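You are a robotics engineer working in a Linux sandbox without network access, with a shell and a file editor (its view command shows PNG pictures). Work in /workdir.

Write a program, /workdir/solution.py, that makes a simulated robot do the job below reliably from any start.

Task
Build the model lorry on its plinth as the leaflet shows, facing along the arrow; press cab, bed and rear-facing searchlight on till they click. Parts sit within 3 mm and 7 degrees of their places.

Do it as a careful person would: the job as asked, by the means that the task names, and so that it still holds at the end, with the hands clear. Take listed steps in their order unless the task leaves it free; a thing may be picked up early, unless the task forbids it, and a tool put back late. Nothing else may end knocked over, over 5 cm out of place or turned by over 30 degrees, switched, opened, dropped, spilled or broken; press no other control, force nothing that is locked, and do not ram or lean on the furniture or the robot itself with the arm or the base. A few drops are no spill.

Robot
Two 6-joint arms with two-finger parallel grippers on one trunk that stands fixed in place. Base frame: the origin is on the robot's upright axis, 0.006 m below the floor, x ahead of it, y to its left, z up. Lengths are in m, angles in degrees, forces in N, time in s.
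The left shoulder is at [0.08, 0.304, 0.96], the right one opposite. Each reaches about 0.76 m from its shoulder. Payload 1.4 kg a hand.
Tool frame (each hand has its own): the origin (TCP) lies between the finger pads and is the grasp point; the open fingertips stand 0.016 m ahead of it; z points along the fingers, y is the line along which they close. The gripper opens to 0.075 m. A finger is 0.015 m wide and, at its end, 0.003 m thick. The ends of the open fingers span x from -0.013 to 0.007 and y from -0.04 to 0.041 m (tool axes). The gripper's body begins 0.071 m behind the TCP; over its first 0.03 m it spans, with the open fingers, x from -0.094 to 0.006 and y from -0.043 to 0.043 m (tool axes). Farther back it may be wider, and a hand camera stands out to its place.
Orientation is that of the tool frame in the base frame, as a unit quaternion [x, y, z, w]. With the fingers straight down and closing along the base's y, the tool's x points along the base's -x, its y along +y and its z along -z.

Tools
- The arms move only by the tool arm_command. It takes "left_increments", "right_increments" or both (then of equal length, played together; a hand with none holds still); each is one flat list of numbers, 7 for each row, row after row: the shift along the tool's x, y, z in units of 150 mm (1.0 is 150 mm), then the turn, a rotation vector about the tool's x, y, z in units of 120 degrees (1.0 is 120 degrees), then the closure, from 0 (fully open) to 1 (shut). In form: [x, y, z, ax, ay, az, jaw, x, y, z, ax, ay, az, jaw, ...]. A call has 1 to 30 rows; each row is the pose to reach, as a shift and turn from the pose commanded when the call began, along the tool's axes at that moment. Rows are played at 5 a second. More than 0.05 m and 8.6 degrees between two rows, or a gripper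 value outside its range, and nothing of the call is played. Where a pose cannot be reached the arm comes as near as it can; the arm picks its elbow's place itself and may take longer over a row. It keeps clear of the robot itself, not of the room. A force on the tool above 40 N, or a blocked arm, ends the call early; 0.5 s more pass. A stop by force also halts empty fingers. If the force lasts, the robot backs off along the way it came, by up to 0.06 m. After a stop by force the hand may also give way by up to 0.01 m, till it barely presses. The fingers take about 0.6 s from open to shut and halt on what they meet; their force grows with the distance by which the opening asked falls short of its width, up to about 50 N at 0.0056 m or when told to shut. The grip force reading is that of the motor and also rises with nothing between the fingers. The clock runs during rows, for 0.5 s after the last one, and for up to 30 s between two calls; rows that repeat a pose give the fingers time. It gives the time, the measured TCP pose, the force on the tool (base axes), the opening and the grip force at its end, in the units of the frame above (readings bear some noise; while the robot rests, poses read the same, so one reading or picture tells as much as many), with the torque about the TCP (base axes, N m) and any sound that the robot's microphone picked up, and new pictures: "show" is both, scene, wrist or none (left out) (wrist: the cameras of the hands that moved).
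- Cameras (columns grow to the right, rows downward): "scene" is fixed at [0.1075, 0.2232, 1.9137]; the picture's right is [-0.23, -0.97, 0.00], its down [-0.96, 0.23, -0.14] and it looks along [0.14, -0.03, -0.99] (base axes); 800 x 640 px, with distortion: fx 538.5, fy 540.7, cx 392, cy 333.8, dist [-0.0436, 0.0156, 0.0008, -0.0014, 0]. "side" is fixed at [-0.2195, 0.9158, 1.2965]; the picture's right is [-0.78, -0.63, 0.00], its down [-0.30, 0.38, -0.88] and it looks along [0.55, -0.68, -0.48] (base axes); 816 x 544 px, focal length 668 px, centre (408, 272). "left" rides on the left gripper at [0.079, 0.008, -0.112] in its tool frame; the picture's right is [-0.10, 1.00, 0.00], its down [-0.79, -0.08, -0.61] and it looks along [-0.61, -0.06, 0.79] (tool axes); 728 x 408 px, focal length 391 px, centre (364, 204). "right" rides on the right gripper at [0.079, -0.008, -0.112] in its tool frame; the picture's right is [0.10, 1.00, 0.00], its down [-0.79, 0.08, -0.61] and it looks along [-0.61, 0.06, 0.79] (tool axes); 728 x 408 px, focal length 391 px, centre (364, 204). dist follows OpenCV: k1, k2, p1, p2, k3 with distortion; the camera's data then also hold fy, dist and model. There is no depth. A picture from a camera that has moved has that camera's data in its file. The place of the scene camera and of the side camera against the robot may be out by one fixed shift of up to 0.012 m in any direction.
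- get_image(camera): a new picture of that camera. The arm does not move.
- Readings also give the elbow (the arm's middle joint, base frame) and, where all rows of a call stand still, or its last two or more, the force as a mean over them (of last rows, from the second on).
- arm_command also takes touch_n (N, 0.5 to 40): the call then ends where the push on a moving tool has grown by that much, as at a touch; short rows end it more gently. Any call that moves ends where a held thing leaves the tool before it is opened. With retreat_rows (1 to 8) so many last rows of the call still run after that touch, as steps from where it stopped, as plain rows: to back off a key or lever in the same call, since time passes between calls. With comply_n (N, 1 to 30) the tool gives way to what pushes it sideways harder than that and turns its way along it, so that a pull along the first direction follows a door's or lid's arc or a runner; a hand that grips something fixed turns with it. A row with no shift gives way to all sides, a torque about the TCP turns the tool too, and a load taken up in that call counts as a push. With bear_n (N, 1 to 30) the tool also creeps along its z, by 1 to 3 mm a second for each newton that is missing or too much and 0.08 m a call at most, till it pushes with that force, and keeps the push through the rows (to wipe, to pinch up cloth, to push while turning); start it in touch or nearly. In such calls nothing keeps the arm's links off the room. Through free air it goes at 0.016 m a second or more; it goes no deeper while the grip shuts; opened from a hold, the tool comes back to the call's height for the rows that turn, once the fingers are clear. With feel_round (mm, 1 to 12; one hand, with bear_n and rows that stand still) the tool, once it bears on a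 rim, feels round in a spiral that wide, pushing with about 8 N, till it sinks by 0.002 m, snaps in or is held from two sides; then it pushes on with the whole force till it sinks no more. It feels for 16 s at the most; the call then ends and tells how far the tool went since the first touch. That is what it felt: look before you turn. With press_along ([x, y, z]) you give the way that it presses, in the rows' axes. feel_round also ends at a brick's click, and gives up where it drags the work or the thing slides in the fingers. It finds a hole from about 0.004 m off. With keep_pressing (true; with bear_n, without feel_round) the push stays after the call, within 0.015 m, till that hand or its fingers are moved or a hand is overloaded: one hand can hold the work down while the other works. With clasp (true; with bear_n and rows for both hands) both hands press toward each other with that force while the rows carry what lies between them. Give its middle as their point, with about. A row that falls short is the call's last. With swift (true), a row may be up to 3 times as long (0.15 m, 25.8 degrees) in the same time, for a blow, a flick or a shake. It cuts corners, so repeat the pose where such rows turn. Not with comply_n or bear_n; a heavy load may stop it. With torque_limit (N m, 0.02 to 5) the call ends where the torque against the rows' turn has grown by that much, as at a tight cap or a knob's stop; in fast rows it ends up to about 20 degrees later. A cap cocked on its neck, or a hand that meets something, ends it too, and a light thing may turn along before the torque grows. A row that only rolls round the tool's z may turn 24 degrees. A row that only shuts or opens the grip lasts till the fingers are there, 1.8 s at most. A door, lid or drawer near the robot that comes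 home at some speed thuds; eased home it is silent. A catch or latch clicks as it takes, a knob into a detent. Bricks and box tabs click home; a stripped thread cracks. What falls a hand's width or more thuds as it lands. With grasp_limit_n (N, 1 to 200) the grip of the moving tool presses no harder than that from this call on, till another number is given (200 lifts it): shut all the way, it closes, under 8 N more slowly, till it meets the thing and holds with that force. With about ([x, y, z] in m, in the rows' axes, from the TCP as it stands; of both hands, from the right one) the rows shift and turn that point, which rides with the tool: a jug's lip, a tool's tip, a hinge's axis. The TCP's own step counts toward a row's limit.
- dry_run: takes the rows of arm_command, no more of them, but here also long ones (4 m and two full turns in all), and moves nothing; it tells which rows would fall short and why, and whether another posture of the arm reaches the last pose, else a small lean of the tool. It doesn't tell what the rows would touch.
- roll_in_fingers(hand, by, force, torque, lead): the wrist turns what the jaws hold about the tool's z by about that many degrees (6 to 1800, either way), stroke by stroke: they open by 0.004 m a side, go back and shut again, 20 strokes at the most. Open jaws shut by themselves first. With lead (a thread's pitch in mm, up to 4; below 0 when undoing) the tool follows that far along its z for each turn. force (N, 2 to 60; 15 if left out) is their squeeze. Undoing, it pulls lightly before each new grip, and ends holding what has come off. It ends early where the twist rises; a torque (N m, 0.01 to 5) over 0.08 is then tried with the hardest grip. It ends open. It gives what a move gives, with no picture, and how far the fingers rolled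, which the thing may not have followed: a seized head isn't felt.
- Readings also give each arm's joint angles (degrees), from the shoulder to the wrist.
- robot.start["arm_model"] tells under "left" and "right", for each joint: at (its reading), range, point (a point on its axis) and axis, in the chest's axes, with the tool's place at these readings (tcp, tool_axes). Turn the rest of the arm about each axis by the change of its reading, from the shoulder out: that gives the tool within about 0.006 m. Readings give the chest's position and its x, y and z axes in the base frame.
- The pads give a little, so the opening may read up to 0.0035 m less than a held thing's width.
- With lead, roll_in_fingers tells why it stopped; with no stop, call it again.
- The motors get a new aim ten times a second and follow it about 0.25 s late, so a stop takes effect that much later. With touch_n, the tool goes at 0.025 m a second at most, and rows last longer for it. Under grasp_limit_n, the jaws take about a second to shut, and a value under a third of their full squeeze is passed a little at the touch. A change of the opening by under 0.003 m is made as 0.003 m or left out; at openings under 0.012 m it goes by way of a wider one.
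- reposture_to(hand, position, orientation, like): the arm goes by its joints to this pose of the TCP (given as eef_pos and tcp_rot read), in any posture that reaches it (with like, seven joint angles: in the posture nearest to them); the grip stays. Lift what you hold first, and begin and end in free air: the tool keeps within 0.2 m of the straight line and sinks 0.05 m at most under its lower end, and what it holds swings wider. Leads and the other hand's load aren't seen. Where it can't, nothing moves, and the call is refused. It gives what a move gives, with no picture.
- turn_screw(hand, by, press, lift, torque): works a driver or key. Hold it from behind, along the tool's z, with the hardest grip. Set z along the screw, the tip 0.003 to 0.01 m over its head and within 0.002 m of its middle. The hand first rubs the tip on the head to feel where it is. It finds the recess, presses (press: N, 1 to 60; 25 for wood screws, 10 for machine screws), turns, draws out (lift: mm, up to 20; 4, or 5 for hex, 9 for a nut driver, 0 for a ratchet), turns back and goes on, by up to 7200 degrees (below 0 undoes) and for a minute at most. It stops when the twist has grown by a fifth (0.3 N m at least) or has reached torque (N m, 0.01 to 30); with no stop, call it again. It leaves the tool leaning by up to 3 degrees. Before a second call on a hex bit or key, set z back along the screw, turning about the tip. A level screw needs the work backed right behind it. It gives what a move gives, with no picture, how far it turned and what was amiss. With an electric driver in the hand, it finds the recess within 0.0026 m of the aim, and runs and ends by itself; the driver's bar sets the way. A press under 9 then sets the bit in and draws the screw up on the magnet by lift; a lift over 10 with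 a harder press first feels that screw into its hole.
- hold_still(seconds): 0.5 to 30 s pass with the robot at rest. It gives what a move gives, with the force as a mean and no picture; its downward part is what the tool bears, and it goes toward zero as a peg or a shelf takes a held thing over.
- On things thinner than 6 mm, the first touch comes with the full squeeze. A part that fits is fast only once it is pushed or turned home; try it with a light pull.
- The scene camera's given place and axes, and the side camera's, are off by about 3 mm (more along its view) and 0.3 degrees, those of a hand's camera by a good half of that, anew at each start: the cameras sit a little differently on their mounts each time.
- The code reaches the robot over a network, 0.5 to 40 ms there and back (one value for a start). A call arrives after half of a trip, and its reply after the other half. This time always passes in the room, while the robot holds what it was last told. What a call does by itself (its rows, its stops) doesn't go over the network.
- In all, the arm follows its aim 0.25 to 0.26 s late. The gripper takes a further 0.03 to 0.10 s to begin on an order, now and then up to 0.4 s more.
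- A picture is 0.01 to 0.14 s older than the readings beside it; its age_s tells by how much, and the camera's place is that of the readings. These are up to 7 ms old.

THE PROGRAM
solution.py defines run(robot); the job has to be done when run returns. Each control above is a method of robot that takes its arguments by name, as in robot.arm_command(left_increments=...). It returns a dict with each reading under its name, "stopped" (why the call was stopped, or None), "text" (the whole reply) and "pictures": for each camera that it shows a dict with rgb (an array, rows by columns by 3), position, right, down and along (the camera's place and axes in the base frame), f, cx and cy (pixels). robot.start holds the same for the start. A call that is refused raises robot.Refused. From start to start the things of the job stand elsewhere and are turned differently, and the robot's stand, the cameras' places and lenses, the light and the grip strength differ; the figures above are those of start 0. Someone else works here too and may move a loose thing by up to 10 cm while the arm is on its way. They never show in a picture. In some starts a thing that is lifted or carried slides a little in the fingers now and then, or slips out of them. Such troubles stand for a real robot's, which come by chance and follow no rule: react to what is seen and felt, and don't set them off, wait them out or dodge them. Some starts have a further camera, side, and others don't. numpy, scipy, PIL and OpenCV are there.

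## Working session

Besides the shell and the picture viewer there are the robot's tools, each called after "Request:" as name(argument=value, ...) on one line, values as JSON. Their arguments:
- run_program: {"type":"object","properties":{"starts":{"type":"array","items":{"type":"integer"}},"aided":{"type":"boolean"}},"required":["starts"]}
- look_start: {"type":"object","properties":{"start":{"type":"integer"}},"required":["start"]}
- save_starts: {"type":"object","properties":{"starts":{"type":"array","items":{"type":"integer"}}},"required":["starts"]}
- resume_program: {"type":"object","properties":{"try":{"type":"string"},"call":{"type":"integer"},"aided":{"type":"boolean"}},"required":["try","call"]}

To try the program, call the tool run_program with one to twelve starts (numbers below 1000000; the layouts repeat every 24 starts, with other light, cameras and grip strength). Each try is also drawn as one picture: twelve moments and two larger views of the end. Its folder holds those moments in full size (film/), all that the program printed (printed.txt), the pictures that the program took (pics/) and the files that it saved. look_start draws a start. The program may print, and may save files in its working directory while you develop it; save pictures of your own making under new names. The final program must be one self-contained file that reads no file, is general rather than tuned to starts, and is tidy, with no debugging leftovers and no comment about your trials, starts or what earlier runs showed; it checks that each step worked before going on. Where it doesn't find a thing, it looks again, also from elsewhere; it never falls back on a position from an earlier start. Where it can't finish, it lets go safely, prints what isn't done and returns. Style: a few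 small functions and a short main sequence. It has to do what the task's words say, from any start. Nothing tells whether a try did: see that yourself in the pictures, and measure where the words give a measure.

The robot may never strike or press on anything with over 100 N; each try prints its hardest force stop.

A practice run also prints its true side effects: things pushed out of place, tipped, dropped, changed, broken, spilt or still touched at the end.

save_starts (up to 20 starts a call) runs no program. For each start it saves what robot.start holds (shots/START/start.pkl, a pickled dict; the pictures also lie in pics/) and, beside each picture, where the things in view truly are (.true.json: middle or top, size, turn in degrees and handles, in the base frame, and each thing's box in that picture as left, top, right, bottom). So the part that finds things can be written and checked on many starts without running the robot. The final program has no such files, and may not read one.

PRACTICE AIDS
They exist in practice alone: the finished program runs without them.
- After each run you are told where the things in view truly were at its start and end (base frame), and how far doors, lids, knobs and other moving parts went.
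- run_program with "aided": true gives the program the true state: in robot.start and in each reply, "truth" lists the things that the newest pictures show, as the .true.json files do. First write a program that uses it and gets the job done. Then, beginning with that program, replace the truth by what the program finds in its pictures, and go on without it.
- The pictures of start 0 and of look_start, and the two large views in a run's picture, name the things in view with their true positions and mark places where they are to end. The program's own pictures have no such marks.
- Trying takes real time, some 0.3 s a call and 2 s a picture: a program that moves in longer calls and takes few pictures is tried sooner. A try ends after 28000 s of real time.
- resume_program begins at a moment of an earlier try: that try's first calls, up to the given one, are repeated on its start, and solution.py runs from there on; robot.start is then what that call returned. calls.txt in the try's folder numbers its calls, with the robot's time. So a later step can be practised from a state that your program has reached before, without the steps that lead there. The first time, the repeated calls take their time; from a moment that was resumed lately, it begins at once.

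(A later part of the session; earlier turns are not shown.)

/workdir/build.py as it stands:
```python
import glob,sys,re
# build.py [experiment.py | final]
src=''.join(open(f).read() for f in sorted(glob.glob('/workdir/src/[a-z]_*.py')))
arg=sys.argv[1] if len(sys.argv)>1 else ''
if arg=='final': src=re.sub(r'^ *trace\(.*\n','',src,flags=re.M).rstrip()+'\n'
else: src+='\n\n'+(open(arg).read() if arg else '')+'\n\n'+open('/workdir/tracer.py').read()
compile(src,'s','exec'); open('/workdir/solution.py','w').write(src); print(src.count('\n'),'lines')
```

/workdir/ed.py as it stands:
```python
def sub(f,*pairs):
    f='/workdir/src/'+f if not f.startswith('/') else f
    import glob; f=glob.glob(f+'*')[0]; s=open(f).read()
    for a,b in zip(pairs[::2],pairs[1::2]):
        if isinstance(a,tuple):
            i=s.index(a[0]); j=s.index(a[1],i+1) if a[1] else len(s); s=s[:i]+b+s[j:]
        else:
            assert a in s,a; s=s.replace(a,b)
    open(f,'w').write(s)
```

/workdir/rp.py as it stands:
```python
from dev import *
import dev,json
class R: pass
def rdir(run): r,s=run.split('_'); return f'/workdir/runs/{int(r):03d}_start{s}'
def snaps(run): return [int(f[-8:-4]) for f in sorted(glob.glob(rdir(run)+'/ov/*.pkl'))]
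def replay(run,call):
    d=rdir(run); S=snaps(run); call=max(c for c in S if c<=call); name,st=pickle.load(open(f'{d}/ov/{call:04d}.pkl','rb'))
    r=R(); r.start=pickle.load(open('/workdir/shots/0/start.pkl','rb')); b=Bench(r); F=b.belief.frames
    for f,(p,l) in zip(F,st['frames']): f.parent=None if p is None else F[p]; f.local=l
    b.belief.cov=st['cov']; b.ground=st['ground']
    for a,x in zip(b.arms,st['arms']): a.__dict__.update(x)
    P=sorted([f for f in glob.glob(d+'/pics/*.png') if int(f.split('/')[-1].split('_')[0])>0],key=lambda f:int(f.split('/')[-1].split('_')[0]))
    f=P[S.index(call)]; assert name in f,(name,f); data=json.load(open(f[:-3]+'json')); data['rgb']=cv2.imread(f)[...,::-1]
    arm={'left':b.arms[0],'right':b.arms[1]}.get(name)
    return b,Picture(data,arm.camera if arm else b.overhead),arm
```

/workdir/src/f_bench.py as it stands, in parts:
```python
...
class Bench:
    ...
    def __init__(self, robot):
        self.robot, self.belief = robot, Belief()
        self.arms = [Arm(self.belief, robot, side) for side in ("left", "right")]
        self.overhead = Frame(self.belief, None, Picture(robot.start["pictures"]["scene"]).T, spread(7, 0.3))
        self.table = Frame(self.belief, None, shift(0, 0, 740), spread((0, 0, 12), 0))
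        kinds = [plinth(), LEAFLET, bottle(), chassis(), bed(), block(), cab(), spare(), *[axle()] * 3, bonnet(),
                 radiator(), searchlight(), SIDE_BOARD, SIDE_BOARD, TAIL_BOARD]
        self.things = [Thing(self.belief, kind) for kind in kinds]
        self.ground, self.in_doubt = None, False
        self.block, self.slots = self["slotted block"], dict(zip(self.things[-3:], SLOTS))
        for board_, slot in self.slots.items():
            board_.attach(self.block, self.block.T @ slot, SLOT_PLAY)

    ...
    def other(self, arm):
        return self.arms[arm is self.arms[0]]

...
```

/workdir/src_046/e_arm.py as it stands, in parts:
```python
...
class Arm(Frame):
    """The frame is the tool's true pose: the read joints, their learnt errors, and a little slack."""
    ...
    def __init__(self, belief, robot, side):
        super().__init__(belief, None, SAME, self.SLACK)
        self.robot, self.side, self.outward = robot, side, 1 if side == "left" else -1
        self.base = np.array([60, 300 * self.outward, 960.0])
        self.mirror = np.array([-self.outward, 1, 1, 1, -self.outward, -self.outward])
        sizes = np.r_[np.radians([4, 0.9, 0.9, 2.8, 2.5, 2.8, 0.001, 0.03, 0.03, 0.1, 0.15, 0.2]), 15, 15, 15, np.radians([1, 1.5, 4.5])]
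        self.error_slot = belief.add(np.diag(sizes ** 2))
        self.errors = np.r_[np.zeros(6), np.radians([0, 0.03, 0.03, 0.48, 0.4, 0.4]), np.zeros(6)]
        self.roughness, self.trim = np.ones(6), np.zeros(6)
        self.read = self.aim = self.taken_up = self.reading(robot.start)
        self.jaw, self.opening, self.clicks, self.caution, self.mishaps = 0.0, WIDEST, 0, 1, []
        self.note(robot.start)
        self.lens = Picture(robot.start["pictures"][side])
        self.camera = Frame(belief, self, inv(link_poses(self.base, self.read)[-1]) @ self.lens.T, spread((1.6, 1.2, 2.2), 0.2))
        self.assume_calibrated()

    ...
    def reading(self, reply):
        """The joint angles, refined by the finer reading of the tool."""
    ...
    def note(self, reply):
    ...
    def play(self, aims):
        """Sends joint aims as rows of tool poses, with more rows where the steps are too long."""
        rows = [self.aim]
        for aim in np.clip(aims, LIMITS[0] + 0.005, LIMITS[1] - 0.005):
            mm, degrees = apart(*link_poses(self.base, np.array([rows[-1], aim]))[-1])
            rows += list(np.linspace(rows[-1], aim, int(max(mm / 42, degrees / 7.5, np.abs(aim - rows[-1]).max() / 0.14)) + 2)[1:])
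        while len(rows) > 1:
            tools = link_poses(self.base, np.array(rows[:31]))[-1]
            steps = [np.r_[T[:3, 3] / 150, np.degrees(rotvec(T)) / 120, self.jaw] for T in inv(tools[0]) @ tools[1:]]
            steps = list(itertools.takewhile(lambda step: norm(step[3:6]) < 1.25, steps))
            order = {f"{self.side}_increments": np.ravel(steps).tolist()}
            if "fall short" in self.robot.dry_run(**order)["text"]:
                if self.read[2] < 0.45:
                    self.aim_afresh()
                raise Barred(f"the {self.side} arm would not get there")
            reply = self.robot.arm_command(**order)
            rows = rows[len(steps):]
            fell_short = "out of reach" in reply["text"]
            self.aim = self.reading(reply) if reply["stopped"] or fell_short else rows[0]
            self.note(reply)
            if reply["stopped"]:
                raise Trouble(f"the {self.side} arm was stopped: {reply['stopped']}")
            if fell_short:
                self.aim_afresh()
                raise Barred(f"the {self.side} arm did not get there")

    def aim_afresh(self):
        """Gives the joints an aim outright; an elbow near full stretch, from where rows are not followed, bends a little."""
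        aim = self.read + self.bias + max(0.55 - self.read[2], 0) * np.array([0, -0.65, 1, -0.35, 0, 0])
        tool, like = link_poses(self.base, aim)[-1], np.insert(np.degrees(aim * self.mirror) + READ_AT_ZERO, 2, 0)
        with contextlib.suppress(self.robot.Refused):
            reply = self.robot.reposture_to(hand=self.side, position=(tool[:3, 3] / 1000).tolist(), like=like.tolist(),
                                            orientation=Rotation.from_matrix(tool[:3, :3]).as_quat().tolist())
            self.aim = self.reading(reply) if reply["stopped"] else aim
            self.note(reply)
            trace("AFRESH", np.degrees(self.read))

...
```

```bash
cd /workdir && cat src/h_look.py; grep -n "BRASS" src/*.py
```

```text
# ---------------------------------------------------------------- moving about and looking

def travel(bench, arm, joints, margin=18):
    """Moves to a posture by a clear way, gently with a load, and with a detour where the robot keeps farther from itself."""
    if np.abs(joints - arm.joints).max() < 0.01:
        return None
    for first_attempt in (0, 6, 12, 18):
        with contextlib.suppress(Barred):
            return arm.follow(paced(route(bench, arm, joints, margin, first_attempt), 0.025 if bench.on(arm) else 0.08))
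    raise Trouble(f"the {arm.side} arm would not get there")


def carry_low(bench, arm, goal):
    """Keeps a load level and close to the table, by the least bent way that is clear, if there is one."""
    shares, way = np.linspace(0, 1, 40), between(arm.T, goal)
    line, arch = np.array([nudged(arm.T, way * share) for share in shares]), np.sin(np.pi * shares)
    for x, y in sorted(itertools.product(range(-300, 301, 30), repeat=2), key=norm):
        joints = joints_for(arm.base, np.array([shift(x * a, y * a, 20 * a) for a in arch]) @ line)
        if arm.room(joints)[3:-3].min() > 0 and np.abs(np.diff(joints, axis=0)).max() < 0.5:
            room = clearance(bench, arm, joints, arm.gap, enough=12)
            if (room >= np.minimum(room[[0, -1]].min() - 1.5 + 12 * arch, 12)).all():
                trace("LOW", x, y)
                with contextlib.suppress(Barred):
                    arm.follow(paced(joints, 0.025))
                return


def park(bench, arm, margin=25):
    joints = np.radians([105 * arm.outward, -15, 115, 72, 0, 0])
    if np.abs(joints - arm.joints).max() > 0.1:
        travel(bench, arm, joints, margin)


def overview(bench, margin=25):
    for arm in bench.arms:
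        park(bench, arm, margin)
    return bench.snap()


def discover(bench):
    """Finds the things from overhead; what the parked arms hide near the trunk shows in a picture from before."""
    (left, right), tools, early = bench.arms, [arm.T for arm in bench.arms], bench.snap()
    picture = overview(bench, 50)
    for thing in bench.things:
        if not thing.parent:
            score = bench.find(picture, thing, [thing.rest], 0.15)
            with left.imagined_at(tools[0], left.gap), right.imagined_at(tools[1], right.gap):
                bench.find(early, thing, [thing.rest], max(score + 0.1, 0.25), (180, 0), (140, 800))


def survey(bench):
    """Checks from overhead that the loose things in view are still in their places, and finds those that are not."""
    picture = overview(bench)
    for thing in bench.things[3:]:
        if not thing.parent:
            bench.find(picture, thing, thing.kind.rests if thing.astray else [thing.rest], 0.15)
    for thing in bench.things[3:]:
        if bench.on_table(thing):
            search = Search(picture, *bench.group(thing))
            score = search.climb(thing.T, lying(4, 3), 60)[1]
            if score < 0.1 and search.at(search.sight(thing.corners))[2].mean() > 0.3:
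                trace("gone", thing.name, score)
                thing.astray |= bench.find(picture, thing, [thing.rest], 0.16 + max(score, 0)) > 0


def look_at(bench, points, distance, margin=20, without=()):
    """Takes a picture of the points with the nearer hand's camera; returns that arm and the picture."""
    arm = min(bench.arms, key=lambda arm: norm(arm.base - points.mean(0)))
    park(bench, bench.other(arm))
    arm.open_to(WIDEST)
    unlike = [joints_for(arm.base, T) for T in arm.mishaps]
    postures = viewpoints(bench, arm, points, distance, lambda ahead: 6 * np.abs(ahead[:, 2] + 0.8), margin, without, unlike)
    if not len(postures):
        raise Hidden("no hand gets a view")
    travel(bench, arm, postures[0], margin)
    return arm, bench.snap(arm)


def hunt(bench, thing):
    """Looks for a lost thing with the hands' cameras, from where it was last known outward."""
    spots = np.array([*itertools.product(range(280, 800, 190), range(-570, 600, 190), [1]), *((130, y, 1) for y in both(570))])
    spots = sorted(spots[(bench.ground @ spots.T).max(0) < 240, :2], key=lambda spot: norm(spot - thing.lost_at))
    for rank, spot in enumerate([thing.lost_at, *spots]):
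        with contextlib.suppress(Trouble):
            _, picture = look_at(bench, np.array([[*spot, bench.table.T[2, 3]]]), 300, 75)
            if bench.find(picture, thing, thing.kind.rests + thing.kind.tilts * (rank < 3), 0.28, spot, 130):
                return
    raise Trouble(f"the {thing.name} is not to be found")


def recognise(bench, picture, thing):
    """Whether a thing shows at its place or, pushed or fallen over, near it."""
    if not bench.on_table(thing) and not thing.astray:
        return bench.see(picture, thing)
    before, centre = thing.T, thing.centre
    searches = ([thing.rest], 0.3, 30), (thing.kind.rests, 0.17, 70), (thing.kind.tilts, 0.17, 50)
    for rests, least, reach in searches[1:] if thing.astray else searches[:2]:
        if bench.find(picture, thing, rests, least, centre, reach):
            unmoved = max(apart(before, thing.like(before))) < 13
            if bench.see(picture, thing, {thing: FALL_DOUBT if thing.astray else PLACE_DOUBT}, 0.3 if unmoved else 0.42):
                return True
    return False


def see_boards(bench, picture):
    """Measures the boards in the block, which stand, lean or after a mishap may lie flat; returns those that show."""
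    boards = bench.on(bench.block)
    for board_ in boards:
        board_.attach(bench.block, bench.block.T @ bench.slots[board_], SLOT_PLAY)
        (members, others), cov = bench.group(board_), bench.belief.relative(board_, picture.frame)[1]
        lean = max((0, -11, 11), key=lambda lean: Fit(picture, members, board_.T @ rocked(lean), cov, others).score)
        board_.local = board_.local @ rocked(lean)
        board_.astray |= any(arm.mishaps for arm in bench.arms)
    standing = {board_: Search(picture, *bench.group(board_)).polish(board_.T)[1] for board_ in boards if board_.astray}
    for board_ in sorted(standing, key=standing.get):
        fallen = bench.find(picture, board_, board_.kind.rests[:1], max(standing[board_] + 0.08, 0.28), board_.centre, 24)
        if fallen and not bench.on_table(board_):
            board_.attach(bench.block, board_.T, spread(2, 3))
    return [board_ for board_ in boards if bench.see(picture, board_)]


def inspect(bench, thing):
    """Measures a thing with a hand's camera, and returns that arm."""
    target = bench.block if thing.parent is bench.block else thing
    if not target.parent:
        hunt(bench, target)
    for _ in range(2):
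        points, shown = apply(target.T, skin_of(target.kind)[::4]), []
        with contextlib.suppress(Hidden):
            arm, picture = look_at(bench, points, 190 + target.shape.hull.radius / 2, without=[target])
            shown += [target] if recognise(bench, picture, target) else []
            shown += see_boards(bench, picture) if bench.block in shown else []
            if thing in shown:
                return arm
            arm.mishaps.append(arm.T)
    missing = thing if shown else target
    missing.missed_at.append(points.mean(0))
    if missing is target or len(missing.missed_at) > 1:
        missing.lose()
    raise Trouble(f"the {missing.name} is not where it was")


def blur(bench, picture, things, pivot):
    """How uncertain a picture would leave the poses of things against one another, as a step about the pivot."""
    cov = 0
    for thing in things:
        members, others = bench.group(thing)
        edges = Edges(picture, members, thing.T, others, 250)
        J = edges.motion @ lever(thing.T[:3, 3] - pivot)
        cov += np.linalg.inv((J.T * edges.worth ** 2) @ J + np.linalg.inv(spread(1.5, 0.5)))
    return cov


def post_watcher(bench, arm, tool, things, pivot):
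    """Brings the other hand's camera to where it adds most to the arm's own view from a tool pose; returns who looks."""
    other = bench.other(arm)
    with arm.imagined_at(tool, arm.gap):
        own = arm.lens.taken_from(arm.camera.T)
        known, ray = np.linalg.inv(blur(bench, own, things, pivot)), (pivot - own.eye) / norm(pivot - own.eye)
        postures = viewpoints(bench, other, apply(things[0].T, skin_of(things[0].kind)[::3]), 175 + things[0].shape.hull.radius / 2,
                              lambda ahead: 4 * np.abs(ahead[:, 2] + 0.55) + 3 * np.abs(ahead @ ray), 30, things[:1])[:20]
        views = [other.lens.taken_from(T @ other.camera.local) for T in link_poses(other.base, postures)[-1]]
        left = [np.linalg.inv(known + np.linalg.inv(blur(bench, view, things, pivot))).diagonal() @ (1, 1, 0.3, 0, 0, 900) * (1 + 0.05 * rank)
                for rank, view in enumerate(views)]
    for posture in postures[np.argsort(left)]:
        if clearance(bench, other, posture[None], WIDEST)[0] > 22:
            other.open_to(WIDEST)
            travel(bench, other, posture, 22)
            return [arm, other]
    return [arm]


def calibrate(bench, arm):
    """Learns the arm's errors by looking at the plinth in postures that differ from one another."""
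    base, used = bench["plinth"], []
    for distance in (330, 280, 240, 240, 240, 280, 280, 280):
        margin = 55 if len(used) < 2 else 30
        postures = viewpoints(bench, arm, apply(base.T, skin_of(base.kind)[::20] * (1, 1, 0)), distance,
                              lambda ahead: 3 * np.abs(ahead[:, 2] + 0.8), margin, unlike=used)
        if len(postures):
            travel(bench, arm, postures[0], margin)
            if bench.see(bench.snap(arm), base, {arm: 2 * ARM_DOUBT}, 0.65):
                used.append(arm.joints)
        if len(used) == 5:
            break
    trace("calibrated", arm.side, np.degrees(arm.errors[:6]), arm.errors[12:] * DEG, bench.table.T[2, 3], base.T[:3, 3])


def get_ready(bench):
    """Finds the things, and learns the errors of both arms."""
    discover(bench)
    if not bench["plinth"].parent:
        raise Trouble("the plinth is not to be found")
    corners = np.concatenate([thing.corners for thing in bench.on(bench.table)])
    bench.ground = ConvexHull(corners[:, :2]).equations
    for arm in bench.arms:
        calibrate(bench, arm)
        park(bench, arm)
    return True


src/b_parts.py:6:WHITE, CREAM, BRASS, GLASS = (1.2, 1.2, 1.2), (1.15, 1.13, 0.98), (0.9, 0.7, 0.35), (0.95, 1.08, 1.2)
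src/b_parts.py:91:    solids = [rounded(both(7.1), both(21.1), (0, 40.3), 3.3, GREEN), lathe([(2.6, 40.3), (2.6, 42.8)], BRASS, facets=12),
src/b_parts.py:144:              lathe([(16.6, -8.7), (16.6, 13.3)], GREY, drum), lathe([(17.15, 12.8), (17.15, 13.8)], BRASS, drum),
```

```bash
cd /workdir && ls; ls -d */ | head; cat tracer.py | head -80; cat sm.py; cat jq.py
```

```text
all4.sh
an1.py
an10.py
an11.py
an12.py
an13.py
an14.py
an2.py
an3.py
an4.py
an5.py
an6.py
an7.py
an8.py
an9.py
avg.py
ba.py
ba2.py
base0.py
bm.py
bm1.pkl
bm2.pkl
build.py
cal0.py
cal1.py
cal2.py
cal3.py
cal4.py
cal5.py
cal6.py
cal7.py
crop.py
db.pkl
dev.py
dims.json
dims2.json
disc.py
ed.py
ex1.py
ex2.py
ex3.py
ex4.py
ex5.py
ex6.py
exp_block.py
exp_drop.py
exp_rep.py
exp_weak.py
exp_wheel.py
fing.py
fp.py
held.py
hv.py
ins.py
jd.py
jq.py
k0.py
k1.py
lay.py
lf.py
lf2.py
lg.py
lv.py
mkbench.py
mkdb.py
mont.py
newfit.py
o1
o2
obs1.pkl
obs2.pkl
obs_14_0.pkl
obs_14_1.pkl
obs_14_14.pkl
obs_14_19.pkl
obs_14_2.pkl
obs_14_5.pkl
obs_14_8.pkl
obs_14_9.pkl
off.py
ortho.py
ov.py
pics
plot.py
pm.py
pm2.py
reach.py
rp.py
runs
shots
show.py
sm.py
solution.py
src
src_013
src_014
src_015
src_018
src_019
src_030
src_032
src_039
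src_043
src_046
stand.py
stand2.py
start0
sync.py
t1.py
t10.py
t11.py
t12.py
t13.py
t14.py
t15.py
t16.py
t17.py
t18.py
t19.py
t2.py
t20.py
t21.py
t22.py
t23.py
t24.py
t25.py
t3.py
t30.py
t31.py
t32.py
t33.py
t34.py
t35.py
t36.py
t4.py
t4b.py
t4c.py
t5.py
t6.py
t7.py
t8.py
t9.py
tracer.py
unused.py
v
variants.txt
views.py
vw.py
w4.py
why.py
x1.py
x2.py
x3.py
zv.py
pics/
runs/
shots/
src/
src_013/
src_014/
src_015/
src_018/
src_019/
src_030/
import pickle,os,time,traceback
np.set_printoptions(precision=1,suppress=True,linewidth=200)
class _D: log=None; n=0; b=None; t0=time.time(); calls=0; sim=0; moves=[]
DEG=np.array([1,1,1,57.3,57.3,57.3])
def _w(*a): print('%4d %4d'%(_D.calls,time.time()-_D.t0),*a,file=_D.log,flush=True)
def _ov(p,bodies,others,label):
    pts,n,c=outline(p,list(bodies),list(others),most=400); uv=p.project(pts); H,W=p.rgb.shape[:2]
    if not len(uv): return
    x0,y0=np.maximum(uv.min(0)-25,0).astype(int); x1,y1=np.minimum(uv.max(0)+25,[W,H]).astype(int); s=min(400/(x1-x0),300/(y1-y0))
    im=cv2.resize(np.clip(np.maximum(p.rgb[y0:y1,x0:x1,::-1],0)**.8*215,0,255).astype(np.uint8),None,fx=s,fy=s,interpolation=cv2.INTER_CUBIC)
    for u,v in (uv-[x0,y0]+.5)*s-.5: cv2.circle(im,(int(round(u*8)),int(round(v*8))),3,(0,0,255),-1,cv2.LINE_AA,3)
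    im=im[::-1,::-1].copy(); cv2.putText(im,label,(2,14),0,.5,(255,0,0),2); _D.n+=1; cv2.imwrite('ov/%04d_%03d.jpg'%(_D.calls,_D.n),im)
def state(b):
    F=b.belief.frames
    return dict(cov=b.belief.cov,frames=[(F.index(f.parent) if f.parent else None,f.local) for f in F],ground=b.ground,
      arms=[{k:v for k,v in a.__dict__.items() if isinstance(v,(np.ndarray,float,int,list))} for a in b.arms])
def trace(k,*a):
    if k=='see':
        p,t,f,o=a; _w('  see',getattr(p.frame.parent,'side','scene')[0],t.name,'%.2f'%f.score,int(f.count),between(t.T,f.T)*DEG); _ov(p,[(s,f.T@L) for s,L in o[0]],o[1],'%d %s %.2f'%(_D.calls,t.name,f.score))
    elif k=='find':
        p,t,T,s,g=a; _w('  find',getattr(p.frame.parent,'side','scene')[0],t.name,' '.join('%.2f'%x for x in sorted([x[1] for x in g])[::-1][:3]),T[:3,3],T[2,:3]); _ov(p,[(t.shape,T)],[],'%d F %s %.2f'%(_D.calls,t.name,s))
    elif k=='snap': _D.b=a[0]; pickle.dump((a[1],state(a[0])),open('ov/%04d.pkl'%_D.calls,'wb'))
    elif k=='plan': _w('PLAN',a[0].name,'%.1f'%a[1],[(h[0].side[0],h[1].width,round(np.degrees(np.arccos(np.clip(-(T@h[1].tool)[2,2],-1,1))))) for h,T in a[2]])
    elif k=='note': r=a[0]; _D.moves.append((_D.calls,r.side,r.read,r.aim,np.r_[a[1][r.side+'_wrist_force'],a[1][r.side+'_torque']],r.bias,r.friction,r.gap))
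    elif k=='TROUBLE' and not isinstance(a[0],Trouble): _w('TROUBLE EXC',traceback.format_exc())
    elif k=='settle': _w('    settle',a[0])
    elif k=='data': _D.moves.append(a)
    else: _w(k,*[round(float(x),2) if isinstance(x,(float,np.floating)) else x for x in a])
class _R:
    def __init__(s,r): s.r=r; s.start=r.start; s.Refused=r.Refused
    def __getattr__(s,n):
        def f(**k):
            if n=='dry_run':
                r=s.r.dry_run(**k)
                if 'every row' not in r['text']: _w('  !! dry',r['text'][:200])
                return r
            if _D.calls>=2200: raise RuntimeError('call cap')
            _D.calls+=1; r=getattr(s.r,n)(**k); _D.last=r
            if n!='get_image':
                x=[l for l in r['text'].split('\n') if not l.startswith(('time','left_','right_','chest')) and 'joints allow' not in l and 'stops so far' not in l]
                if x: _w('  !!',' / '.join(x)[:300])
            return r
        return f
_run=run
def run(robot):
    os.makedirs('ov',exist_ok=True); _D.log=open('log.txt','w')
    try: _run(_R(robot))
    except Exception: _w(traceback.format_exc()); print(traceback.format_exc().split('\n')[-2])
    _w('END cpu',round(time.process_time())); pickle.dump(_D.moves,open('data.pkl','wb'))
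import sys,re,glob
for f in sorted(glob.glob(f'/workdir/runs/{int(sys.argv[1]):03d}_start*/log.txt'),key=lambda f:int(f.split('start')[1].split('/')[0])):
    o=[];n=0
    for l in open(f):
        w=l.split()
        if ' LOWERED' in l: n=int(re.search(r' (\d) \[',l)[1])
        elif ' PLACED' in l: o.append('%s%s%s'%(w[3][:3],w[0],'(%d)'%n if n else '')); n=0
        elif 'heard:' in l: o.append({'snap':'+'}.get(w[-1],w[-1].upper()+w[0]))
        elif 'TROUBLE' in l: o.append('T'+w[0])
        elif 'END' in l: o.append('END %s %ss cpu%s'%(w[0],w[1],w[-1]))
    print(f.split('start')[1].split('/')[0]+':',' '.join(o).replace('+ ','+'))
from rp import *
np.set_printoptions(suppress=True,precision=2,linewidth=190)
run,a,z=sys.argv[1],int(sys.argv[2]),int(sys.argv[3])
M=pickle.load(open(rdir(run)+'/data.pkl','rb')); on=False
b,p,arm=replay(run,a)
print('errors',np.degrees(arm.errors[:6]),arm.errors[12:15],np.degrees(arm.errors[15:]),'\naxes',arm.T[:3,:3].T.tolist().__repr__()[:0],arm.T[:3,0],arm.T[:3,1],arm.T[:3,2],'fr',np.degrees(arm.friction),'gap',arm.gap)
for m in M:
    if isinstance(m[0],int):
        on=a<=m[0]<=z
        if on: print(m[0],m[1][0],np.degrees(m[2]),np.degrees(m[3]-m[2]),'mis',np.degrees(arm.misreading(m[2])[0])[1:4],m[4][:3])
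    elif on: print('      want',np.degrees(m[1]),'got',np.degrees(m[2]))
```

```bash
cd /workdir && grep -rhoE ".{0,120}commanded pose.{0,80}" --include=printed.txt --include=calls.txt . 2>/dev/null | sed -E 's/[0-9]+(\.[0-9]+)?/N/g' | sort | uniq -c | sort -rn | head -20
```

```text
     13 Setback: the right arm was stopped: stopped in row N (right hand): the held thing left the tool; the commanded pose is now the measured one
      8 Setback: the left arm was stopped: stopped in row N (left hand): the held thing left the tool; the commanded pose is now the measured one
      3 opped in row N (right hand): the force on the tool passed its limit at N N (the readings are from after the stop); the commanded pose is now the measured one
      2 pped in row N (right hand): the force on the tool passed its limit at N N (the readings are from after the stop); the commanded pose is now the measured one
      1 <run_path>.Trouble: the right arm was stopped: stopped in row N (right hand): the arm was blocked; the commanded pose is now the measured one
      1 : the force on the tool passed its limit at N N (the readings are from after the stop) (hand on the robot's body); the commanded pose is now the measured one
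```

```bash
cd /workdir && grep -h "!!" runs/04*/log.txt runs/03*/log.txt | grep -v "!! dry" | grep -v heard | sed -E 's/[0-9]+(\.[0-9]+)?/N/g' | cut -c1-260 | sort | uniq -c | sort -rn | head -20; grep -l "out of reach" runs/04*/log.txt | head -20
```

```text
      5  N N   !! stopped in row N (right hand): the held thing left the tool; the commanded pose is now the measured one
      4  N  N   !! stopped in row N (right hand): the held thing left the tool; the commanded pose is now the measured one
      4  N  N   !! stopped in row N (left hand): the held thing left the tool; the commanded pose is now the measured one
      2  N N   !! stopped in row N (right hand): the force on the tool passed its limit at N N (the readings are from after the stop); the commanded pose is now the measured one
      2   N  N   !! stopped in row N (left hand): the held thing left the tool; the commanded pose is now the measured one
      1 N N   !! stopped in row N (right hand): the held thing left the tool; the commanded pose is now the measured one
      1 N N   !! stopped in row N (right hand): the force on the tool passed its limit at N N (the readings are from after the stop); the commanded pose is now the measured one
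      1 N N   !! right hand out of reach, approached as far as the arm can: row N (row N: the arm is stretched; short by N m and N degrees)
      1  N N   !! right hand out of reach, approached as far as the arm can: row N (row N: the arm can't take that pose from this posture; short by N m and N degrees)
runs/040_start600006/log.txt
```

```bash
cd /workdir && cp -r src src_049 && grep -n "other(" src/*.py | cut -c1-170; grep -n "\.other(" *.py | grep -v "^solution" | cut -c1-120 | head
```

```text
src/f_bench.py:32:    def other(self, arm):
src/g_plan.py:234:                total = costs[t] + effort[easy] + grip_strain(bench.other(giver), air[easy] @ takes[t])
src/h_look.py:69:    park(bench, bench.other(arm))
src/h_look.py:156:    other = bench.other(arm)
src/i_work.py:130:        park(bench, bench.other(arm))
src/i_work.py:283:    park(bench, bench.other(arm))
src/i_work.py:319:    park(bench, bench.other(arm))
src/i_work.py:364:    park(bench, bench.other(move.arm))
t9.py:3:    b,a_,a=replay(run,c); part=b[name]; seat=[s for s in leaflet_steps(b) if s.name==name][0]; o=b.other(a); o.g
```

```bash
cd /workdir && cat src/g_plan.py
```

```text
# ---------------------------------------------------------------- planning

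FINGER_SKINS = [(Shape(f.solids[:2]).skin(6), Shape(f.solids[2:]).skin(16)) for f in FINGERS]
HAND_SKINS = [Shape([solid]).skin(spacing) for solid, spacing in zip(HAND.solids, (15, 20, 12, 7))]
LIMB_SKINS = {k: shape.skin(40) for k, shape in LIMBS.items()}
LIMB_SKINS[1] = LIMB_SKINS[1][LIMB_SKINS[1][:, 2] > 150]
GAZES = np.array([turn(Z, yaw) @ turn(Y, 90 + down) @ turn(Z, roll) for yaw, down, roll
                  in itertools.product(range(0, 360, 15), range(15, 86, 10), (0, 120, 150, 180, 210, 240))])


def hand_pieces(tools, gaps, caution=1):
    """The hand as (points, poses, padding) pieces."""
    pieces = [(points, tools, 4 * caution) for points in HAND_SKINS]
    for (tip, root), s in zip(FINGER_SKINS, (1, -1)):
        poses = tools.copy()
        poses[:, :3, 3] += s * np.reshape(gaps, (-1, 1)) / 2 * tools[:, :3, 1]
        pieces += [(tip, poses, 0), (root, poses, 2 * caution)]
    return pieces


def least_gaps(pieces, obstacles, floor, enough):
    """For each pose, how near the pieces come to the obstacles and the floor, up to `enough`."""
    least = np.full(len(pieces[0][1]), float(enough))
    obstacles = [(shape, inv(T)) for shape, T in obstacles]
    for points, poses, padding in pieces:
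        middle = (points.min(0) + points.max(0)) / 2
        middles, radius = poses[:, :3] @ np.r_[middle, 1], norm(points - middle, axis=1).max() + padding
        least = np.minimum(least, (poses[:, 2, :3] @ points.T).min(1) + poses[:, 2, 3] - floor - padding)
        for shape, back in obstacles:
            near = shape.hull.box_distance(apply(back, middles)) - radius < np.where(least > -8, least, -np.inf)
            if near.any():
                local = back @ poses[near]
                there = points @ local[:, :3, :3].transpose(0, 2, 1) + local[:, None, :3, 3]
                least[near] = np.minimum(least[near], shape.distance(there, least[near, None] + padding).min(1) - padding)
    return least


def clearance(bench, arm, joints, gaps, without=(), enough=30):
    """How far the arm, with what it holds, stays from everything else in each posture."""
    links = link_poses(arm.base, joints)
    held = [each for thing in bench.on(arm) if thing not in without for each in (thing, *bench.on(thing))]
    pieces = hand_pieces(links[-1], gaps, arm.caution) + [(points, links[k], 10) for k, points in LIMB_SKINS.items()]
    pieces += [(skin_of(thing.kind), links[-1] @ inv(arm.T) @ thing.T, 0) for thing in held]
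    room = least_gaps(pieces, bench.bodies([arm, *held, *without]), bench.table.T[2, 3], enough)
    near = (links[-1][:, 0, 3] < 340) & (room > 0)
    if near.any():
        as_read = link_poses(arm.base, joints[near] - arm.misreading(joints[near], -1, 1)[0])[-1]
        pieces = hand_pieces(as_read, np.broadcast_to(gaps, near.shape)[near])
        room[near] = np.minimum(room[near], least_gaps(pieces, [(TRUNK, SAME)], -np.inf, enough + 8) - 8)
    return room


def roomy_opening(bench, arm, tool, least):
    """The opening, from `least` upward, that leaves the fingers most room at a tool pose, as long as each step gains."""
    gaps = np.minimum(least + np.arange(0, 21, 4), WIDEST)
    tools = np.array([tool] * len(gaps))
    fingers = least_gaps(hand_pieces(tools, gaps)[len(HAND_SKINS):], bench.bodies(bench.arms), -np.inf, 14)
    room = clearance(bench, arm, joints_for(arm.base, tools), gaps, enough=5)
    return gaps[np.cumprod((np.diff(fingers) > 0.8) & (room[1:] > room[0] - 0.3)).sum()]


@functools.cache
def skin_of(kind):
    return kind.shape.skin(10)


@functools.cache
def grips_of(kind):
    """The grips in which the hand touches the part with its pads alone."""
    tools, widths = np.array([g.tool for g in kind.grips]), np.array([g.width for g in kind.grips])
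    bodies = [(kind.shape, SAME)] + [(SIDE_BOARD.shape, slot) for slot in SLOTS if kind.name == "slotted block"]
    room = np.min([least_gaps(hand_pieces(tools, widths + more), bodies, -np.inf, 3) for more in (6, 13)], 0)
    return [Grip(g.tool, g.width, g.cost + 3 - r) for g, r in zip(kind.grips, room) if r > 0.9]


def strain(arm, tools):
    """A cost that grows toward the ends of the joints' ranges and is infinite beyond."""
    room = arm.room(joints_for(arm.base, tools)) - arm.caution * np.array([3, 4, 14, 2, 3, 4])
    return np.where(room > 0, (6, 6, 24, 6, 6, 6) / (np.abs(room) + (2, 2, 5, 2, 2, 2)), np.inf).sum(-1)


def grip_strain(arm, tools):
    """The strain of working at these poses, with room to lift and to draw back.

    Costs are added for leaning, for past mishaps, and for one finger above the other far out, where the height is unsure.
    """
    cost = (np.degrees(np.arccos(np.clip(-tools[..., 2, 2], -1, 1))) / 30) ** 2
    cost[cost > 8] = np.inf
    some = np.isfinite(cost)
    cost[some] += np.max([strain(arm, T) for T in (tools[some], shift(0, 0, 25) @ tools[some], tools[some] @ shift(0, 0, -25))], 0)
    cost += (tools[..., 2, 1] * norm(tools[..., :2, 3] - arm.base[:2], axis=-1) / 200) ** 2
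    for T in arm.mishaps:
        cost[some] += 5 * np.exp(-(((tools[some] - T) * (2.5, 2.5, 2.5, 0.015)) ** 2).sum((1, 2)))
    return cost


def grip_costs(bench, thing, places, holds):
    """For each (arm, grip), the least cost of holding the thing at one of these places, and which place that is."""
    costs = np.full((len(holds), len(places)), np.inf)
    for arm in bench.arms:
        rows = np.array([k for k, hold in enumerate(holds) if hold[0] is arm], int)
        if len(rows):
            tools = places @ np.array([holds[k][1].tool for k in rows])[:, None]
            cost = grip_strain(arm, tools)
            some = np.isfinite(cost) & (cost <= cost.min(1, keepdims=True) + 4)
            shut, opened = np.array([(holds[k][1].width, holds[k][1].opening) for k in rows])[np.nonzero(some)[0]].T
            room = np.min([clearance(bench, arm, joints_for(arm.base, tools[some] @ shift(0, 0, -back)), gaps, [thing, *bench.arms], 15)
                           for back, gaps in ((0, shut), (0, opened), (25, opened))], 0)
            cost[some] += np.where(room > 0.9, 8 / np.maximum(room, 0.9), np.inf)
            costs[rows] = np.where(some, cost, np.inf) + [[holds[k][1].cost] for k in rows]
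    return costs.min(1), places[costs.argmin(1)]


def free_places(bench, thing):
    """Poses in which the thing could stand on bare table for a while, and a cost for the unsteady or cramped ones."""
    random, rests = np.random.default_rng(0), []
    for rest in thing.kind.rests:
        extent = np.ptp(apply(rest, thing.shape.hull.points), axis=0)
        if extent[2] < 4 * extent[:2].min() and (rest is thing.kind.rests[0] or rest is thing.rest or np.abs(rest[2, :3]).max() > 0.9999):
            rests.append((rest, 0.3 * (extent[2] / extent[:2].min()) ** 2))
    turned = np.array([turn(Z, yaw) @ rest for yaw in range(0, 360, 5) for rest, _ in rests])
    places, costs = np.resize(turned, (20000, 4, 4)), np.resize([cost for _, cost in rests], 20000)
    places[:, :3, 3] += random.uniform((200, -600, 0), (680, 600, 0), (len(places), 3)) + bench.table.T[2, 3] * Z
    inside = random.permutation(np.nonzero((bench.ground @ places[:, [0, 1, 3], 3].T).max(0) < -20)[0])
    places, costs = places[inside], costs[inside]
    points = np.concatenate([apply(local, shape.skin(25)) for shape, local in bench.group(thing)[0]])
    room = least_gaps([(points, places, 0)], bench.bodies([thing, *bench.on(thing), *bench.arms]), -np.inf, 60)
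    free = np.nonzero(room > 16)[0][:max(300, 250000 // len(thing.kind.twins) // len(grips_of(thing.kind)))]
    corners = (places[free] @ np.c_[points, np.ones(len(points))].T)[:, [0, 1, 3]]
    overhang = np.maximum((bench.ground @ corners).max((1, 2)), 0)
    return places[free], costs[free] + 30 / room[free] + (overhang / 15) ** 2 + norm(places[free, :3, 3] - thing.centre, axis=1) / 400


def rough_costs(bench, thing, places):
    """Like grip_costs for every place and hold, but with the table as the only obstacle."""
    grips = grips_of(thing.kind)
    costs = np.full((len(places), len(bench.arms), len(grips)), np.inf)
    _, examples, rest = np.unique(places[:, 2].round(3), axis=0, return_index=True, return_inverse=True)
    for twin in thing.kind.twins:
        tools = twin @ np.array([grip.tool for grip in grips])
        pieces = hand_pieces((places[examples, None] @ tools).reshape(-1, 4, 4), [grip.opening for grip in grips] * len(examples))
        room = least_gaps(pieces, [], bench.table.T[2, 3], 15).reshape(len(examples), -1)[rest.ravel()]
        p, g = np.nonzero(room > 0.9)
        for k, arm in enumerate(bench.arms):
            costs[p, k, g] = np.minimum(costs[p, k, g], grip_strain(arm, places[p] @ tools[g]) + 8 / room[p, g])
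    return (costs + [grip.cost + 0.3 for grip in grips]).reshape(len(places), costs.shape[1] * len(grips))


class Move:
    """An arm takes a thing that lies at `start` in a grip and brings it to `end`; `offer` is a move that holds it out at `start`."""

    def __init__(self, hold, start, end, final, offer=None):
        (self.arm, self.grip), self.start, self.end, self.final, self.offer = hold, start, end, final, offer


def holds_of(bench, thing):
    return list(itertools.product(bench.arms, grips_of(thing.kind)))


def easiest_costs(bench, thing, choices):
    """Like grip_costs for every hold, over (place, extra cost) choices."""
    holds = holds_of(bench, thing)
    costs, places = map(np.array, zip(*[grip_costs(bench, thing, place @ thing.kind.twins, holds) for place, _ in choices]))
    costs += [extra + np.zeros(len(holds)) for _, extra in choices]
    return costs.min(0), places[costs.argmin(0), np.arange(len(holds))]


def pick_costs(bench, thing):
    """The costs of the holds where the thing is now; a board in its slot, and at a pinch anything, rocks to suit the fingers."""
    choices = [(thing.T, 0)]
    if thing.parent is bench.block and thing.local[2, 2] > 0.9:
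        choices += [(thing.T @ rocked(rock), abs(rock) / 2) for rock in np.arange(-12, 13, 4) - np.degrees(rotvec(thing.local)[0])]
    elif bench.arms[0].caution < 1:
        closing = np.array([(thing.T @ grip.tool)[:3, 1] for _, grip in holds_of(bench, thing)])
        for pivot, rock in itertools.product((shift(*thing.centre) @ turn(Z, yaw) for yaw in range(0, 360, 36)), (9, 18)):
            choices.append((pivot @ turn(X, rock) @ inv(pivot) @ thing.T, np.where(np.abs(closing @ pivot[:3, 0]) < 0.33, rock, np.inf)))
    return easiest_costs(bench, thing, choices)


def seat_costs(bench, seat):
    return easiest_costs(bench, seat.part, [(seat.T @ slant, 1.5 * apart(slant, SAME)[1]) for slant in seat.slants])


def plan(bench, seat, regrip_cost=4):
    """The first move on the easiest way to the seat, which may set its part down to change grip or hand."""
    thing, twins, holds = seat.part, seat.part.kind.twins, holds_of(bench, seat.part)
    (first, starts), (last, ends) = pick_costs(bench, thing), seat_costs(bench, seat)
    direct = (first + last).argmin()
    bound = first[direct] + last[direct]
    if bound > first.min() + last.min() + regrip_cost + 4:
        places, stay = free_places(bench, thing)
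        costs = rough_costs(bench, thing, places)
        checked = {}
        while len(places) and len(checked) < 150:
            total, stops = cheapest_chain(first, costs, stay + regrip_cost, last)
            if total >= bound:
                break
            if all(stop in checked for stop in stops):
                trace("plan", thing, total, [(holds[k], places[p]) for p, k in stops])
                return Move(holds[stops[0][1]], starts[stops[0][1]], checked[stops[0]], False)
            for p, k in set(stops) - set(checked):
                (costs[p, k],), (checked[p, k],) = grip_costs(bench, thing, places[p] @ twins, [holds[k]])
    if np.isfinite(bound):
        trace("plan", thing, bound, [(holds[direct], ends[direct])])
        return Move(holds[direct], starts[direct], ends[direct], True)
    for _, g, t, given, taken in sorted(handovers(bench, thing, first, last), key=lambda option: option[0])[:60]:
        if can_meet(bench, thing, holds[g], given, holds[t], taken):
            trace("plan", thing, _, [(holds[g], given @ inv(holds[g][1].tool)), (holds[t], taken @ inv(holds[t][1].tool)), (holds[t], ends[t])])
            offer = Move(holds[g], starts[g], given @ inv(holds[g][1].tool), False)
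            return Move(holds[t], taken @ inv(holds[t][1].tool), ends[t], True, offer)
    raise dead_end(bench, f"no way to bring the {thing.name} to its place")


def dead_end(bench, message):
    """The trouble to raise where no plan is found; the next one may use narrower margins."""
    for arm in bench.arms:
        arm.caution *= 0.6
    return Trouble(message)


def handovers(bench, thing, first, last):
    """Ways to pass a thing from hand to hand: their cost, the numbers of the two holds, and the two tool poses."""
    holds, twins = holds_of(bench, thing), thing.kind.twins[::len(thing.kind.twins) // 8 + 1]
    tools, openings = np.array([grip.tool for _, grip in holds]), np.array([grip.opening for _, grip in holds])
    air = np.concatenate([shift(x, y, 190 + bench.table.T[2, 3]) @ GAZES for x in (330, 420) for y in (-90, 0, 90)])
    for giver in bench.arms:
        own, effort = np.array([arm is giver for arm, _ in holds]), grip_strain(giver, air)
        easy, takers = np.argsort(effort)[:1200], np.repeat(np.nonzero(~own & np.isfinite(last))[0], len(twins))
        for g in sorted(np.nonzero(own & np.isfinite(first))[0], key=first.item)[:16] if len(takers) else ():
            takes, hand = inv(tools[g]) @ np.resize(twins, (len(takers), 4, 4)) @ tools[takers], hand_bodies(SAME, holds[g][1].width + 4)
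            room = np.min([least_gaps(hand_pieces(takes, openings[takers] - less), hand, -np.inf, 15) for less in (0, 13)], 0)
            costs = first[g] + last[takers] + np.where(room > 3, 60 / np.maximum(room, 3), np.inf)
            for t in np.argsort(costs)[:min(np.isfinite(costs).sum(), 6)]:
                total = costs[t] + effort[easy] + grip_strain(bench.other(giver), air[easy] @ takes[t])
                if np.isfinite(total.min()):
                    yield total.min(), g, takers[t], air[easy][total.argmin()], air[easy][total.argmin()] @ takes[t]


def can_meet(bench, thing, giving, given, taking, taken):
    """Whether two holds have room at these tool poses, with both arms in place."""
    (giver, grip), (taker, other_grip) = giving, taking
    with giver.imagined_at(given, grip.width):
        return (clearance(bench, giver, joints_for(giver.base, given[None]), grip.width, [thing, taker])[0] > 25
                and clearance(bench, taker, joints_for(taker.base, taken[None]), other_grip.opening, [thing])[0] > 2)


def plan_shift(bench, thing, seats):
    """The move to bare table from where the thing, or what it carries, will best go to these seats."""
    holds, (first, starts), (places, stay) = holds_of(bench, thing), pick_costs(bench, thing), free_places(bench, thing)
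    if not np.isfinite(first).any():
        raise dead_end(bench, f"no hand gets at the {thing.name}")
    guess = stay + (first + rough_costs(bench, thing, places)).min(1)
    for seat in seats:
        guess += seat.effort(rough_costs(bench, seat.part, places @ inv(thing.T) @ seat.part.T), seat.outlook(bench)[1])
    best = np.inf, None
    for rank, p in enumerate(np.argsort(guess)[:min(np.isfinite(guess).sum(), 150)]):
        if best[0] < guess[p] + rank / 5:
            break
        costs, ends = grip_costs(bench, thing, places[p] @ thing.kind.twins, holds)
        k = (first + costs).argmin()
        with supposing({thing: (bench.table, inv(bench.table.T) @ places[p])}):
            total = first[k] + costs[k] + stay[p] + sum(seat.effort(*seat.outlook(bench)) for seat in seats)
        if total < best[0]:
            best = total, Move(holds[k], starts[k], ends[k], False)
    trace("SHIFT", thing.name, best[0], rank if np.isfinite(guess).any() else None)
    if not best[1]:
        raise dead_end(bench, f"no better place for the {thing.name}")
    return best[1]


def plan_press(bench, part):
    """The move that only grips a part where it is, such that the arm can press down hard on it."""
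    holds = holds_of(bench, part)
    costs = grip_costs(bench, part, part.T[None], holds)[0] - [arm.strength(part.T @ grip.tool) for arm, grip in holds]
    if not np.isfinite(costs).any():
        raise dead_end(bench, f"no hand gets at the {part.name}")
    return Move(holds[costs.argmin()], part.T, part.T, True)


def cheapest_chain(first, costs, stay, last):
    """The cheapest way by one to three places, and the (place, hold) pairs at which it sets down and takes up."""
    best, holding, steps = (np.inf, []), first, []
    for _ in range(3):
        arriving = holding + costs
        leaving = (arriving.min(1) + stay)[:, None] + costs
        holding = leaving.min(0)
        steps.append((arriving.argmin(1), leaving.argmin(0)))
        hold, stops = (holding + last).argmin(), []
        for arrived_with, left_from in steps[::-1]:
            place = left_from[hold]
            stops = [(place, arrived_with[place]), (place, hold)] + stops
            hold = arrived_with[place]
        best = min(best, ((holding + last).min(), stops))
    return best


def paced(corners, step):
    """Joint angles from corner to corner, in steps that move the tool about as far as that turn of the shoulder."""
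    return np.concatenate([np.linspace(a, b, int(np.abs((b - a) * (1, 1, 1, 0.7, 0.6, 0.45)).max() / step) + 2)[1:]
                           for a, b in itertools.pairwise(corners) if (a != b).any()])


def route(bench, arm, goal, margin, first_attempt):
    """The corners of a clear way to the goal; near its ends it may be as tight as they are."""
    start = arm.joints
    tight = np.minimum(clearance(bench, arm, np.array([start, goal]), arm.gap), margin) - 1.5
    random, best = np.random.default_rng(first_attempt), (-np.inf, None)
    for attempt in range(first_attempt, 70):
        rise = min(attempt, 4) * 40 if attempt < 5 else random.uniform(20, 200)
        vias = []
        for end, other in ((start, goal), (goal, start)):
            aside = random.normal(size=3) * (attempt >= 5) * min(4 * attempt, 70)
            via = joints_for(arm.base, shift(*aside[:2], rise) @ link_poses(arm.base, end)[-1])
            via += (other - end) * random.uniform(0, 0.6, 6) * (random.random(6) < 0.3 * (attempt >= 12))
            vias.append(np.clip(via, LIMITS[0] + (0.1, 0.1, 0.3, 0.1, 0.1, 0.1), LIMITS[1] - 0.07) if attempt else end)
        path = paced([start, *vias, goal], 0.04)
        places = link_poses(arm.base, np.r_[[start], path])[-1][:, :3, 3]
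        wanted = np.min([t + 0.15 * norm(places[1:] - end, axis=1) for t, end in zip(tight, places[[0, -1]])], 0)
        slack = (clearance(bench, arm, path, arm.gap, enough=margin) - np.minimum(wanted, margin)).min()
        best = max(best, (slack, [start, *vias, goal]), key=lambda pair: pair[0])
        if best[0] >= -0.005 * margin * attempt:
            return best[1]
    raise Trouble(f"no clear way for the {arm.side} arm")


def way_out(bench, arm, tool, ways):
    """The nearest pose on one of the straight ways from the tool pose at which the arm has room to travel."""
    best, lengths = (-np.inf, tool), np.arange(0, 80, 5)
    for rank, way in enumerate(ways):
        tools = np.array([shift(*way * length) @ tool for length in lengths])
        joints = joints_for(arm.base, tools)
        room = clearance(bench, arm, joints, arm.gap, enough=14)
        in_reach = (arm.room(joints) > (0, 0, 8, 0, 0, 0)).all(1)
        fine = np.cumprod((in_reach & (room > min(room[0], 3) - 1)) | ((lengths <= 15) & (rank == 0)))
        worth = np.where(fine, room - 0.02 * np.abs(lengths - 25) - rank, -np.inf)
        best = max(best, (worth.max(), tools[worth.argmax()]), key=lambda pair: pair[0])
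    return best[1]


def viewpoints(bench, arm, points, distance, prefer, margin=20, without=(), unlike=()):
    """Postures, best first, from which the hand's camera sees the points; `prefer` gives a cost for each direction of view."""
    target, mount = points.mean(0), arm.camera.local
    tools = np.concatenate([shift(*target) @ GAZES @ shift(0, 0, -distance * k) @ turn(Y, 25) @ shift(*-mount[:3, 3]) for k in (1, 1.25, 1.5, 1.75)])
    cost = np.concatenate([prefer(GAZES[:, :3, 2]) + k for k in (0, 1.5, 3, 4.5)]) + strain(arm, tools)
    joints, order = joints_for(arm.base, tools), np.zeros(0, int)
    cost += 0.4 * np.abs(joints - arm.joints).max(1) + tools[:, 2, 2] + sum(12 * np.exp(-norm(joints - other, axis=1)) for other in unlike)
    for some in np.array_split(np.argsort(cost)[:np.isfinite(cost).sum()], 10):
        if len(order) < 40 and len(some):
            order = np.r_[order, some[clearance(bench, arm, joints[some], arm.gap, enough=margin) >= margin]][:40]
    others = bench.bodies([arm, *without])
    for k in order:
        eye = (tools[k] @ mount)[:3, 3]
        reach = norm(points - eye, axis=1)
        cost[k] += 6 * np.mean(cast(others, eye, (points - eye) / reach[:, None])[0] < reach - 3)
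    return joints[order[np.argsort(cost[order])]]
```

```bash
cd /workdir && cat > /tmp/x.py <<'EOF'
from ed import sub
import re,glob
sub('e_',
'''            self.aim = self.reading(reply) if reply["stopped"] or fell_short else rows[0]
            self.note(reply)
''','''            self.moved(reply, self.reading(reply) if fell_short else rows[0])
''',
'''            self.aim = self.reading(reply) if reply["stopped"] else aim
            self.note(reply)
''','''            self.moved(reply, aim)
''',
'''    def aim_afresh(self):''','''    def moved(self, reply, aim):
        """Notes where a move has left the arm and its aim; a stop aims both arms at where they are."""
        for arm in (self, self.partner) if reply["stopped"] else (self,):
            arm.aim = arm.reading(reply) if reply["stopped"] else aim
            arm.note(reply)

    def aim_afresh(self):''',
'''        self.robot, self.side, self.outward = robot, side, 1 if side == "left" else -1
''','''        self.robot, self.side, self.outward, self.partner = robot, side, 1 if side == "left" else -1, None
''')
sub('f_',
'''        self.arms = [Arm(self.belief, robot, side) for side in ("left", "right")]
''','''        self.arms = left, right = [Arm(self.belief, robot, side) for side in ("left", "right")]
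        left.partner, right.partner = right, left
''',
'''    def other(self, arm):
        return self.arms[arm is self.arms[0]]

''','')
sub('b_','(0.9, 0.7, 0.35)','(0.98, 0.82, 0.48)')
for f in glob.glob('src/*.py'):
    s=open(f).read(); t=re.sub(r'bench\.other\(([\w.]+)\)',r'\1.partner',s)
    if t!=s: open(f,'w').write(t)
EOF
python3 - < /tmp/x.py && diff -r src src_049 | grep '^<' | cut -c1-170; python3 build.py
```

```text
< WHITE, CREAM, BRASS, GLASS = (1.2, 1.2, 1.2), (1.15, 1.13, 0.98), (0.98, 0.82, 0.48), (0.95, 1.08, 1.2)
<         self.robot, self.side, self.outward, self.partner = robot, side, 1 if side == "left" else -1, None
<             self.moved(reply, self.reading(reply) if fell_short else rows[0])
<     def moved(self, reply, aim):
<         """Notes where a move has left the arm and its aim; a stop aims both arms at where they are."""
<         for arm in (self, self.partner) if reply["stopped"] else (self,):
<             arm.aim = arm.reading(reply) if reply["stopped"] else aim
<             arm.note(reply)
< 
<             self.moved(reply, aim)
<         self.arms = left, right = [Arm(self.belief, robot, side) for side in ("left", "right")]
<         left.partner, right.partner = right, left
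<                 total = costs[t] + effort[easy] + grip_strain(giver.partner, air[easy] @ takes[t])
<     park(bench, arm.partner)
<     other = arm.partner
<         park(bench, arm.partner)
<     park(bench, arm.partner)
<     park(bench, arm.partner)
<     park(bench, move.arm.partner)
2356 lines
```

```bash
cd /workdir && grep -l "held thing left" runs/04*/log.txt | tr '\n' ' '; ls runs | grep -E "^04[0-9]" | tr '\n' ' ' | cut -c1-2500
```

```text
runs/040_start1046/log.txt runs/040_start133/log.txt runs/040_start27/log.txt runs/040_start3/log.txt runs/040_start51/log.txt runs/040_start600006/log.txt runs/040_start634/log.txt runs/044_start3007/log.txt runs/045_start3010/log.txt runs/047_start4003/log.txt runs/047_start4008/log.txt runs/047_start4010/log.txt runs/049_start168/log.txt runs/049_start4008/log.txt 040_start1046 040_start133 040_start14 040_start27 040_start3 040_start51 040_start600006 040_start634 041_start600006 042_start51 043_start133 043_start2401 043_start2404 043_start2407 043_start2410 043_start2413 043_start2414 043_start2415 043_start2416 043_start2419 043_start2420 043_start51 044_start2401 044_start2419 044_start3000 044_start3001 044_start3002 044_start3003 044_start3004 044_start3005 044_start3006 044_start3007 044_start3008 044_start3009 045_start2404 045_start2419 045_start3004 045_start3010 045_start3011 045_start3012 045_start3013 045_start3014 045_start3015 045_start3016 045_start3017 045_start3018 046_start3019 046_start3020 046_start3021 046_start3022 046_start3023 046_start3028 046_start3039 046_start3052 046_start3065 046_start3076 046_start3087 046_start3100 047_start3028 047_start4001 047_start4002 047_start4003 047_start4004 047_start4005 047_start4006 047_start4007 047_start4008 047_start4009 047_start4010 047_start4011 049_start168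 049_start188 049_start4008 049_start4012 049_start4013 049_start4014 049_start4015 049_start4016 
```

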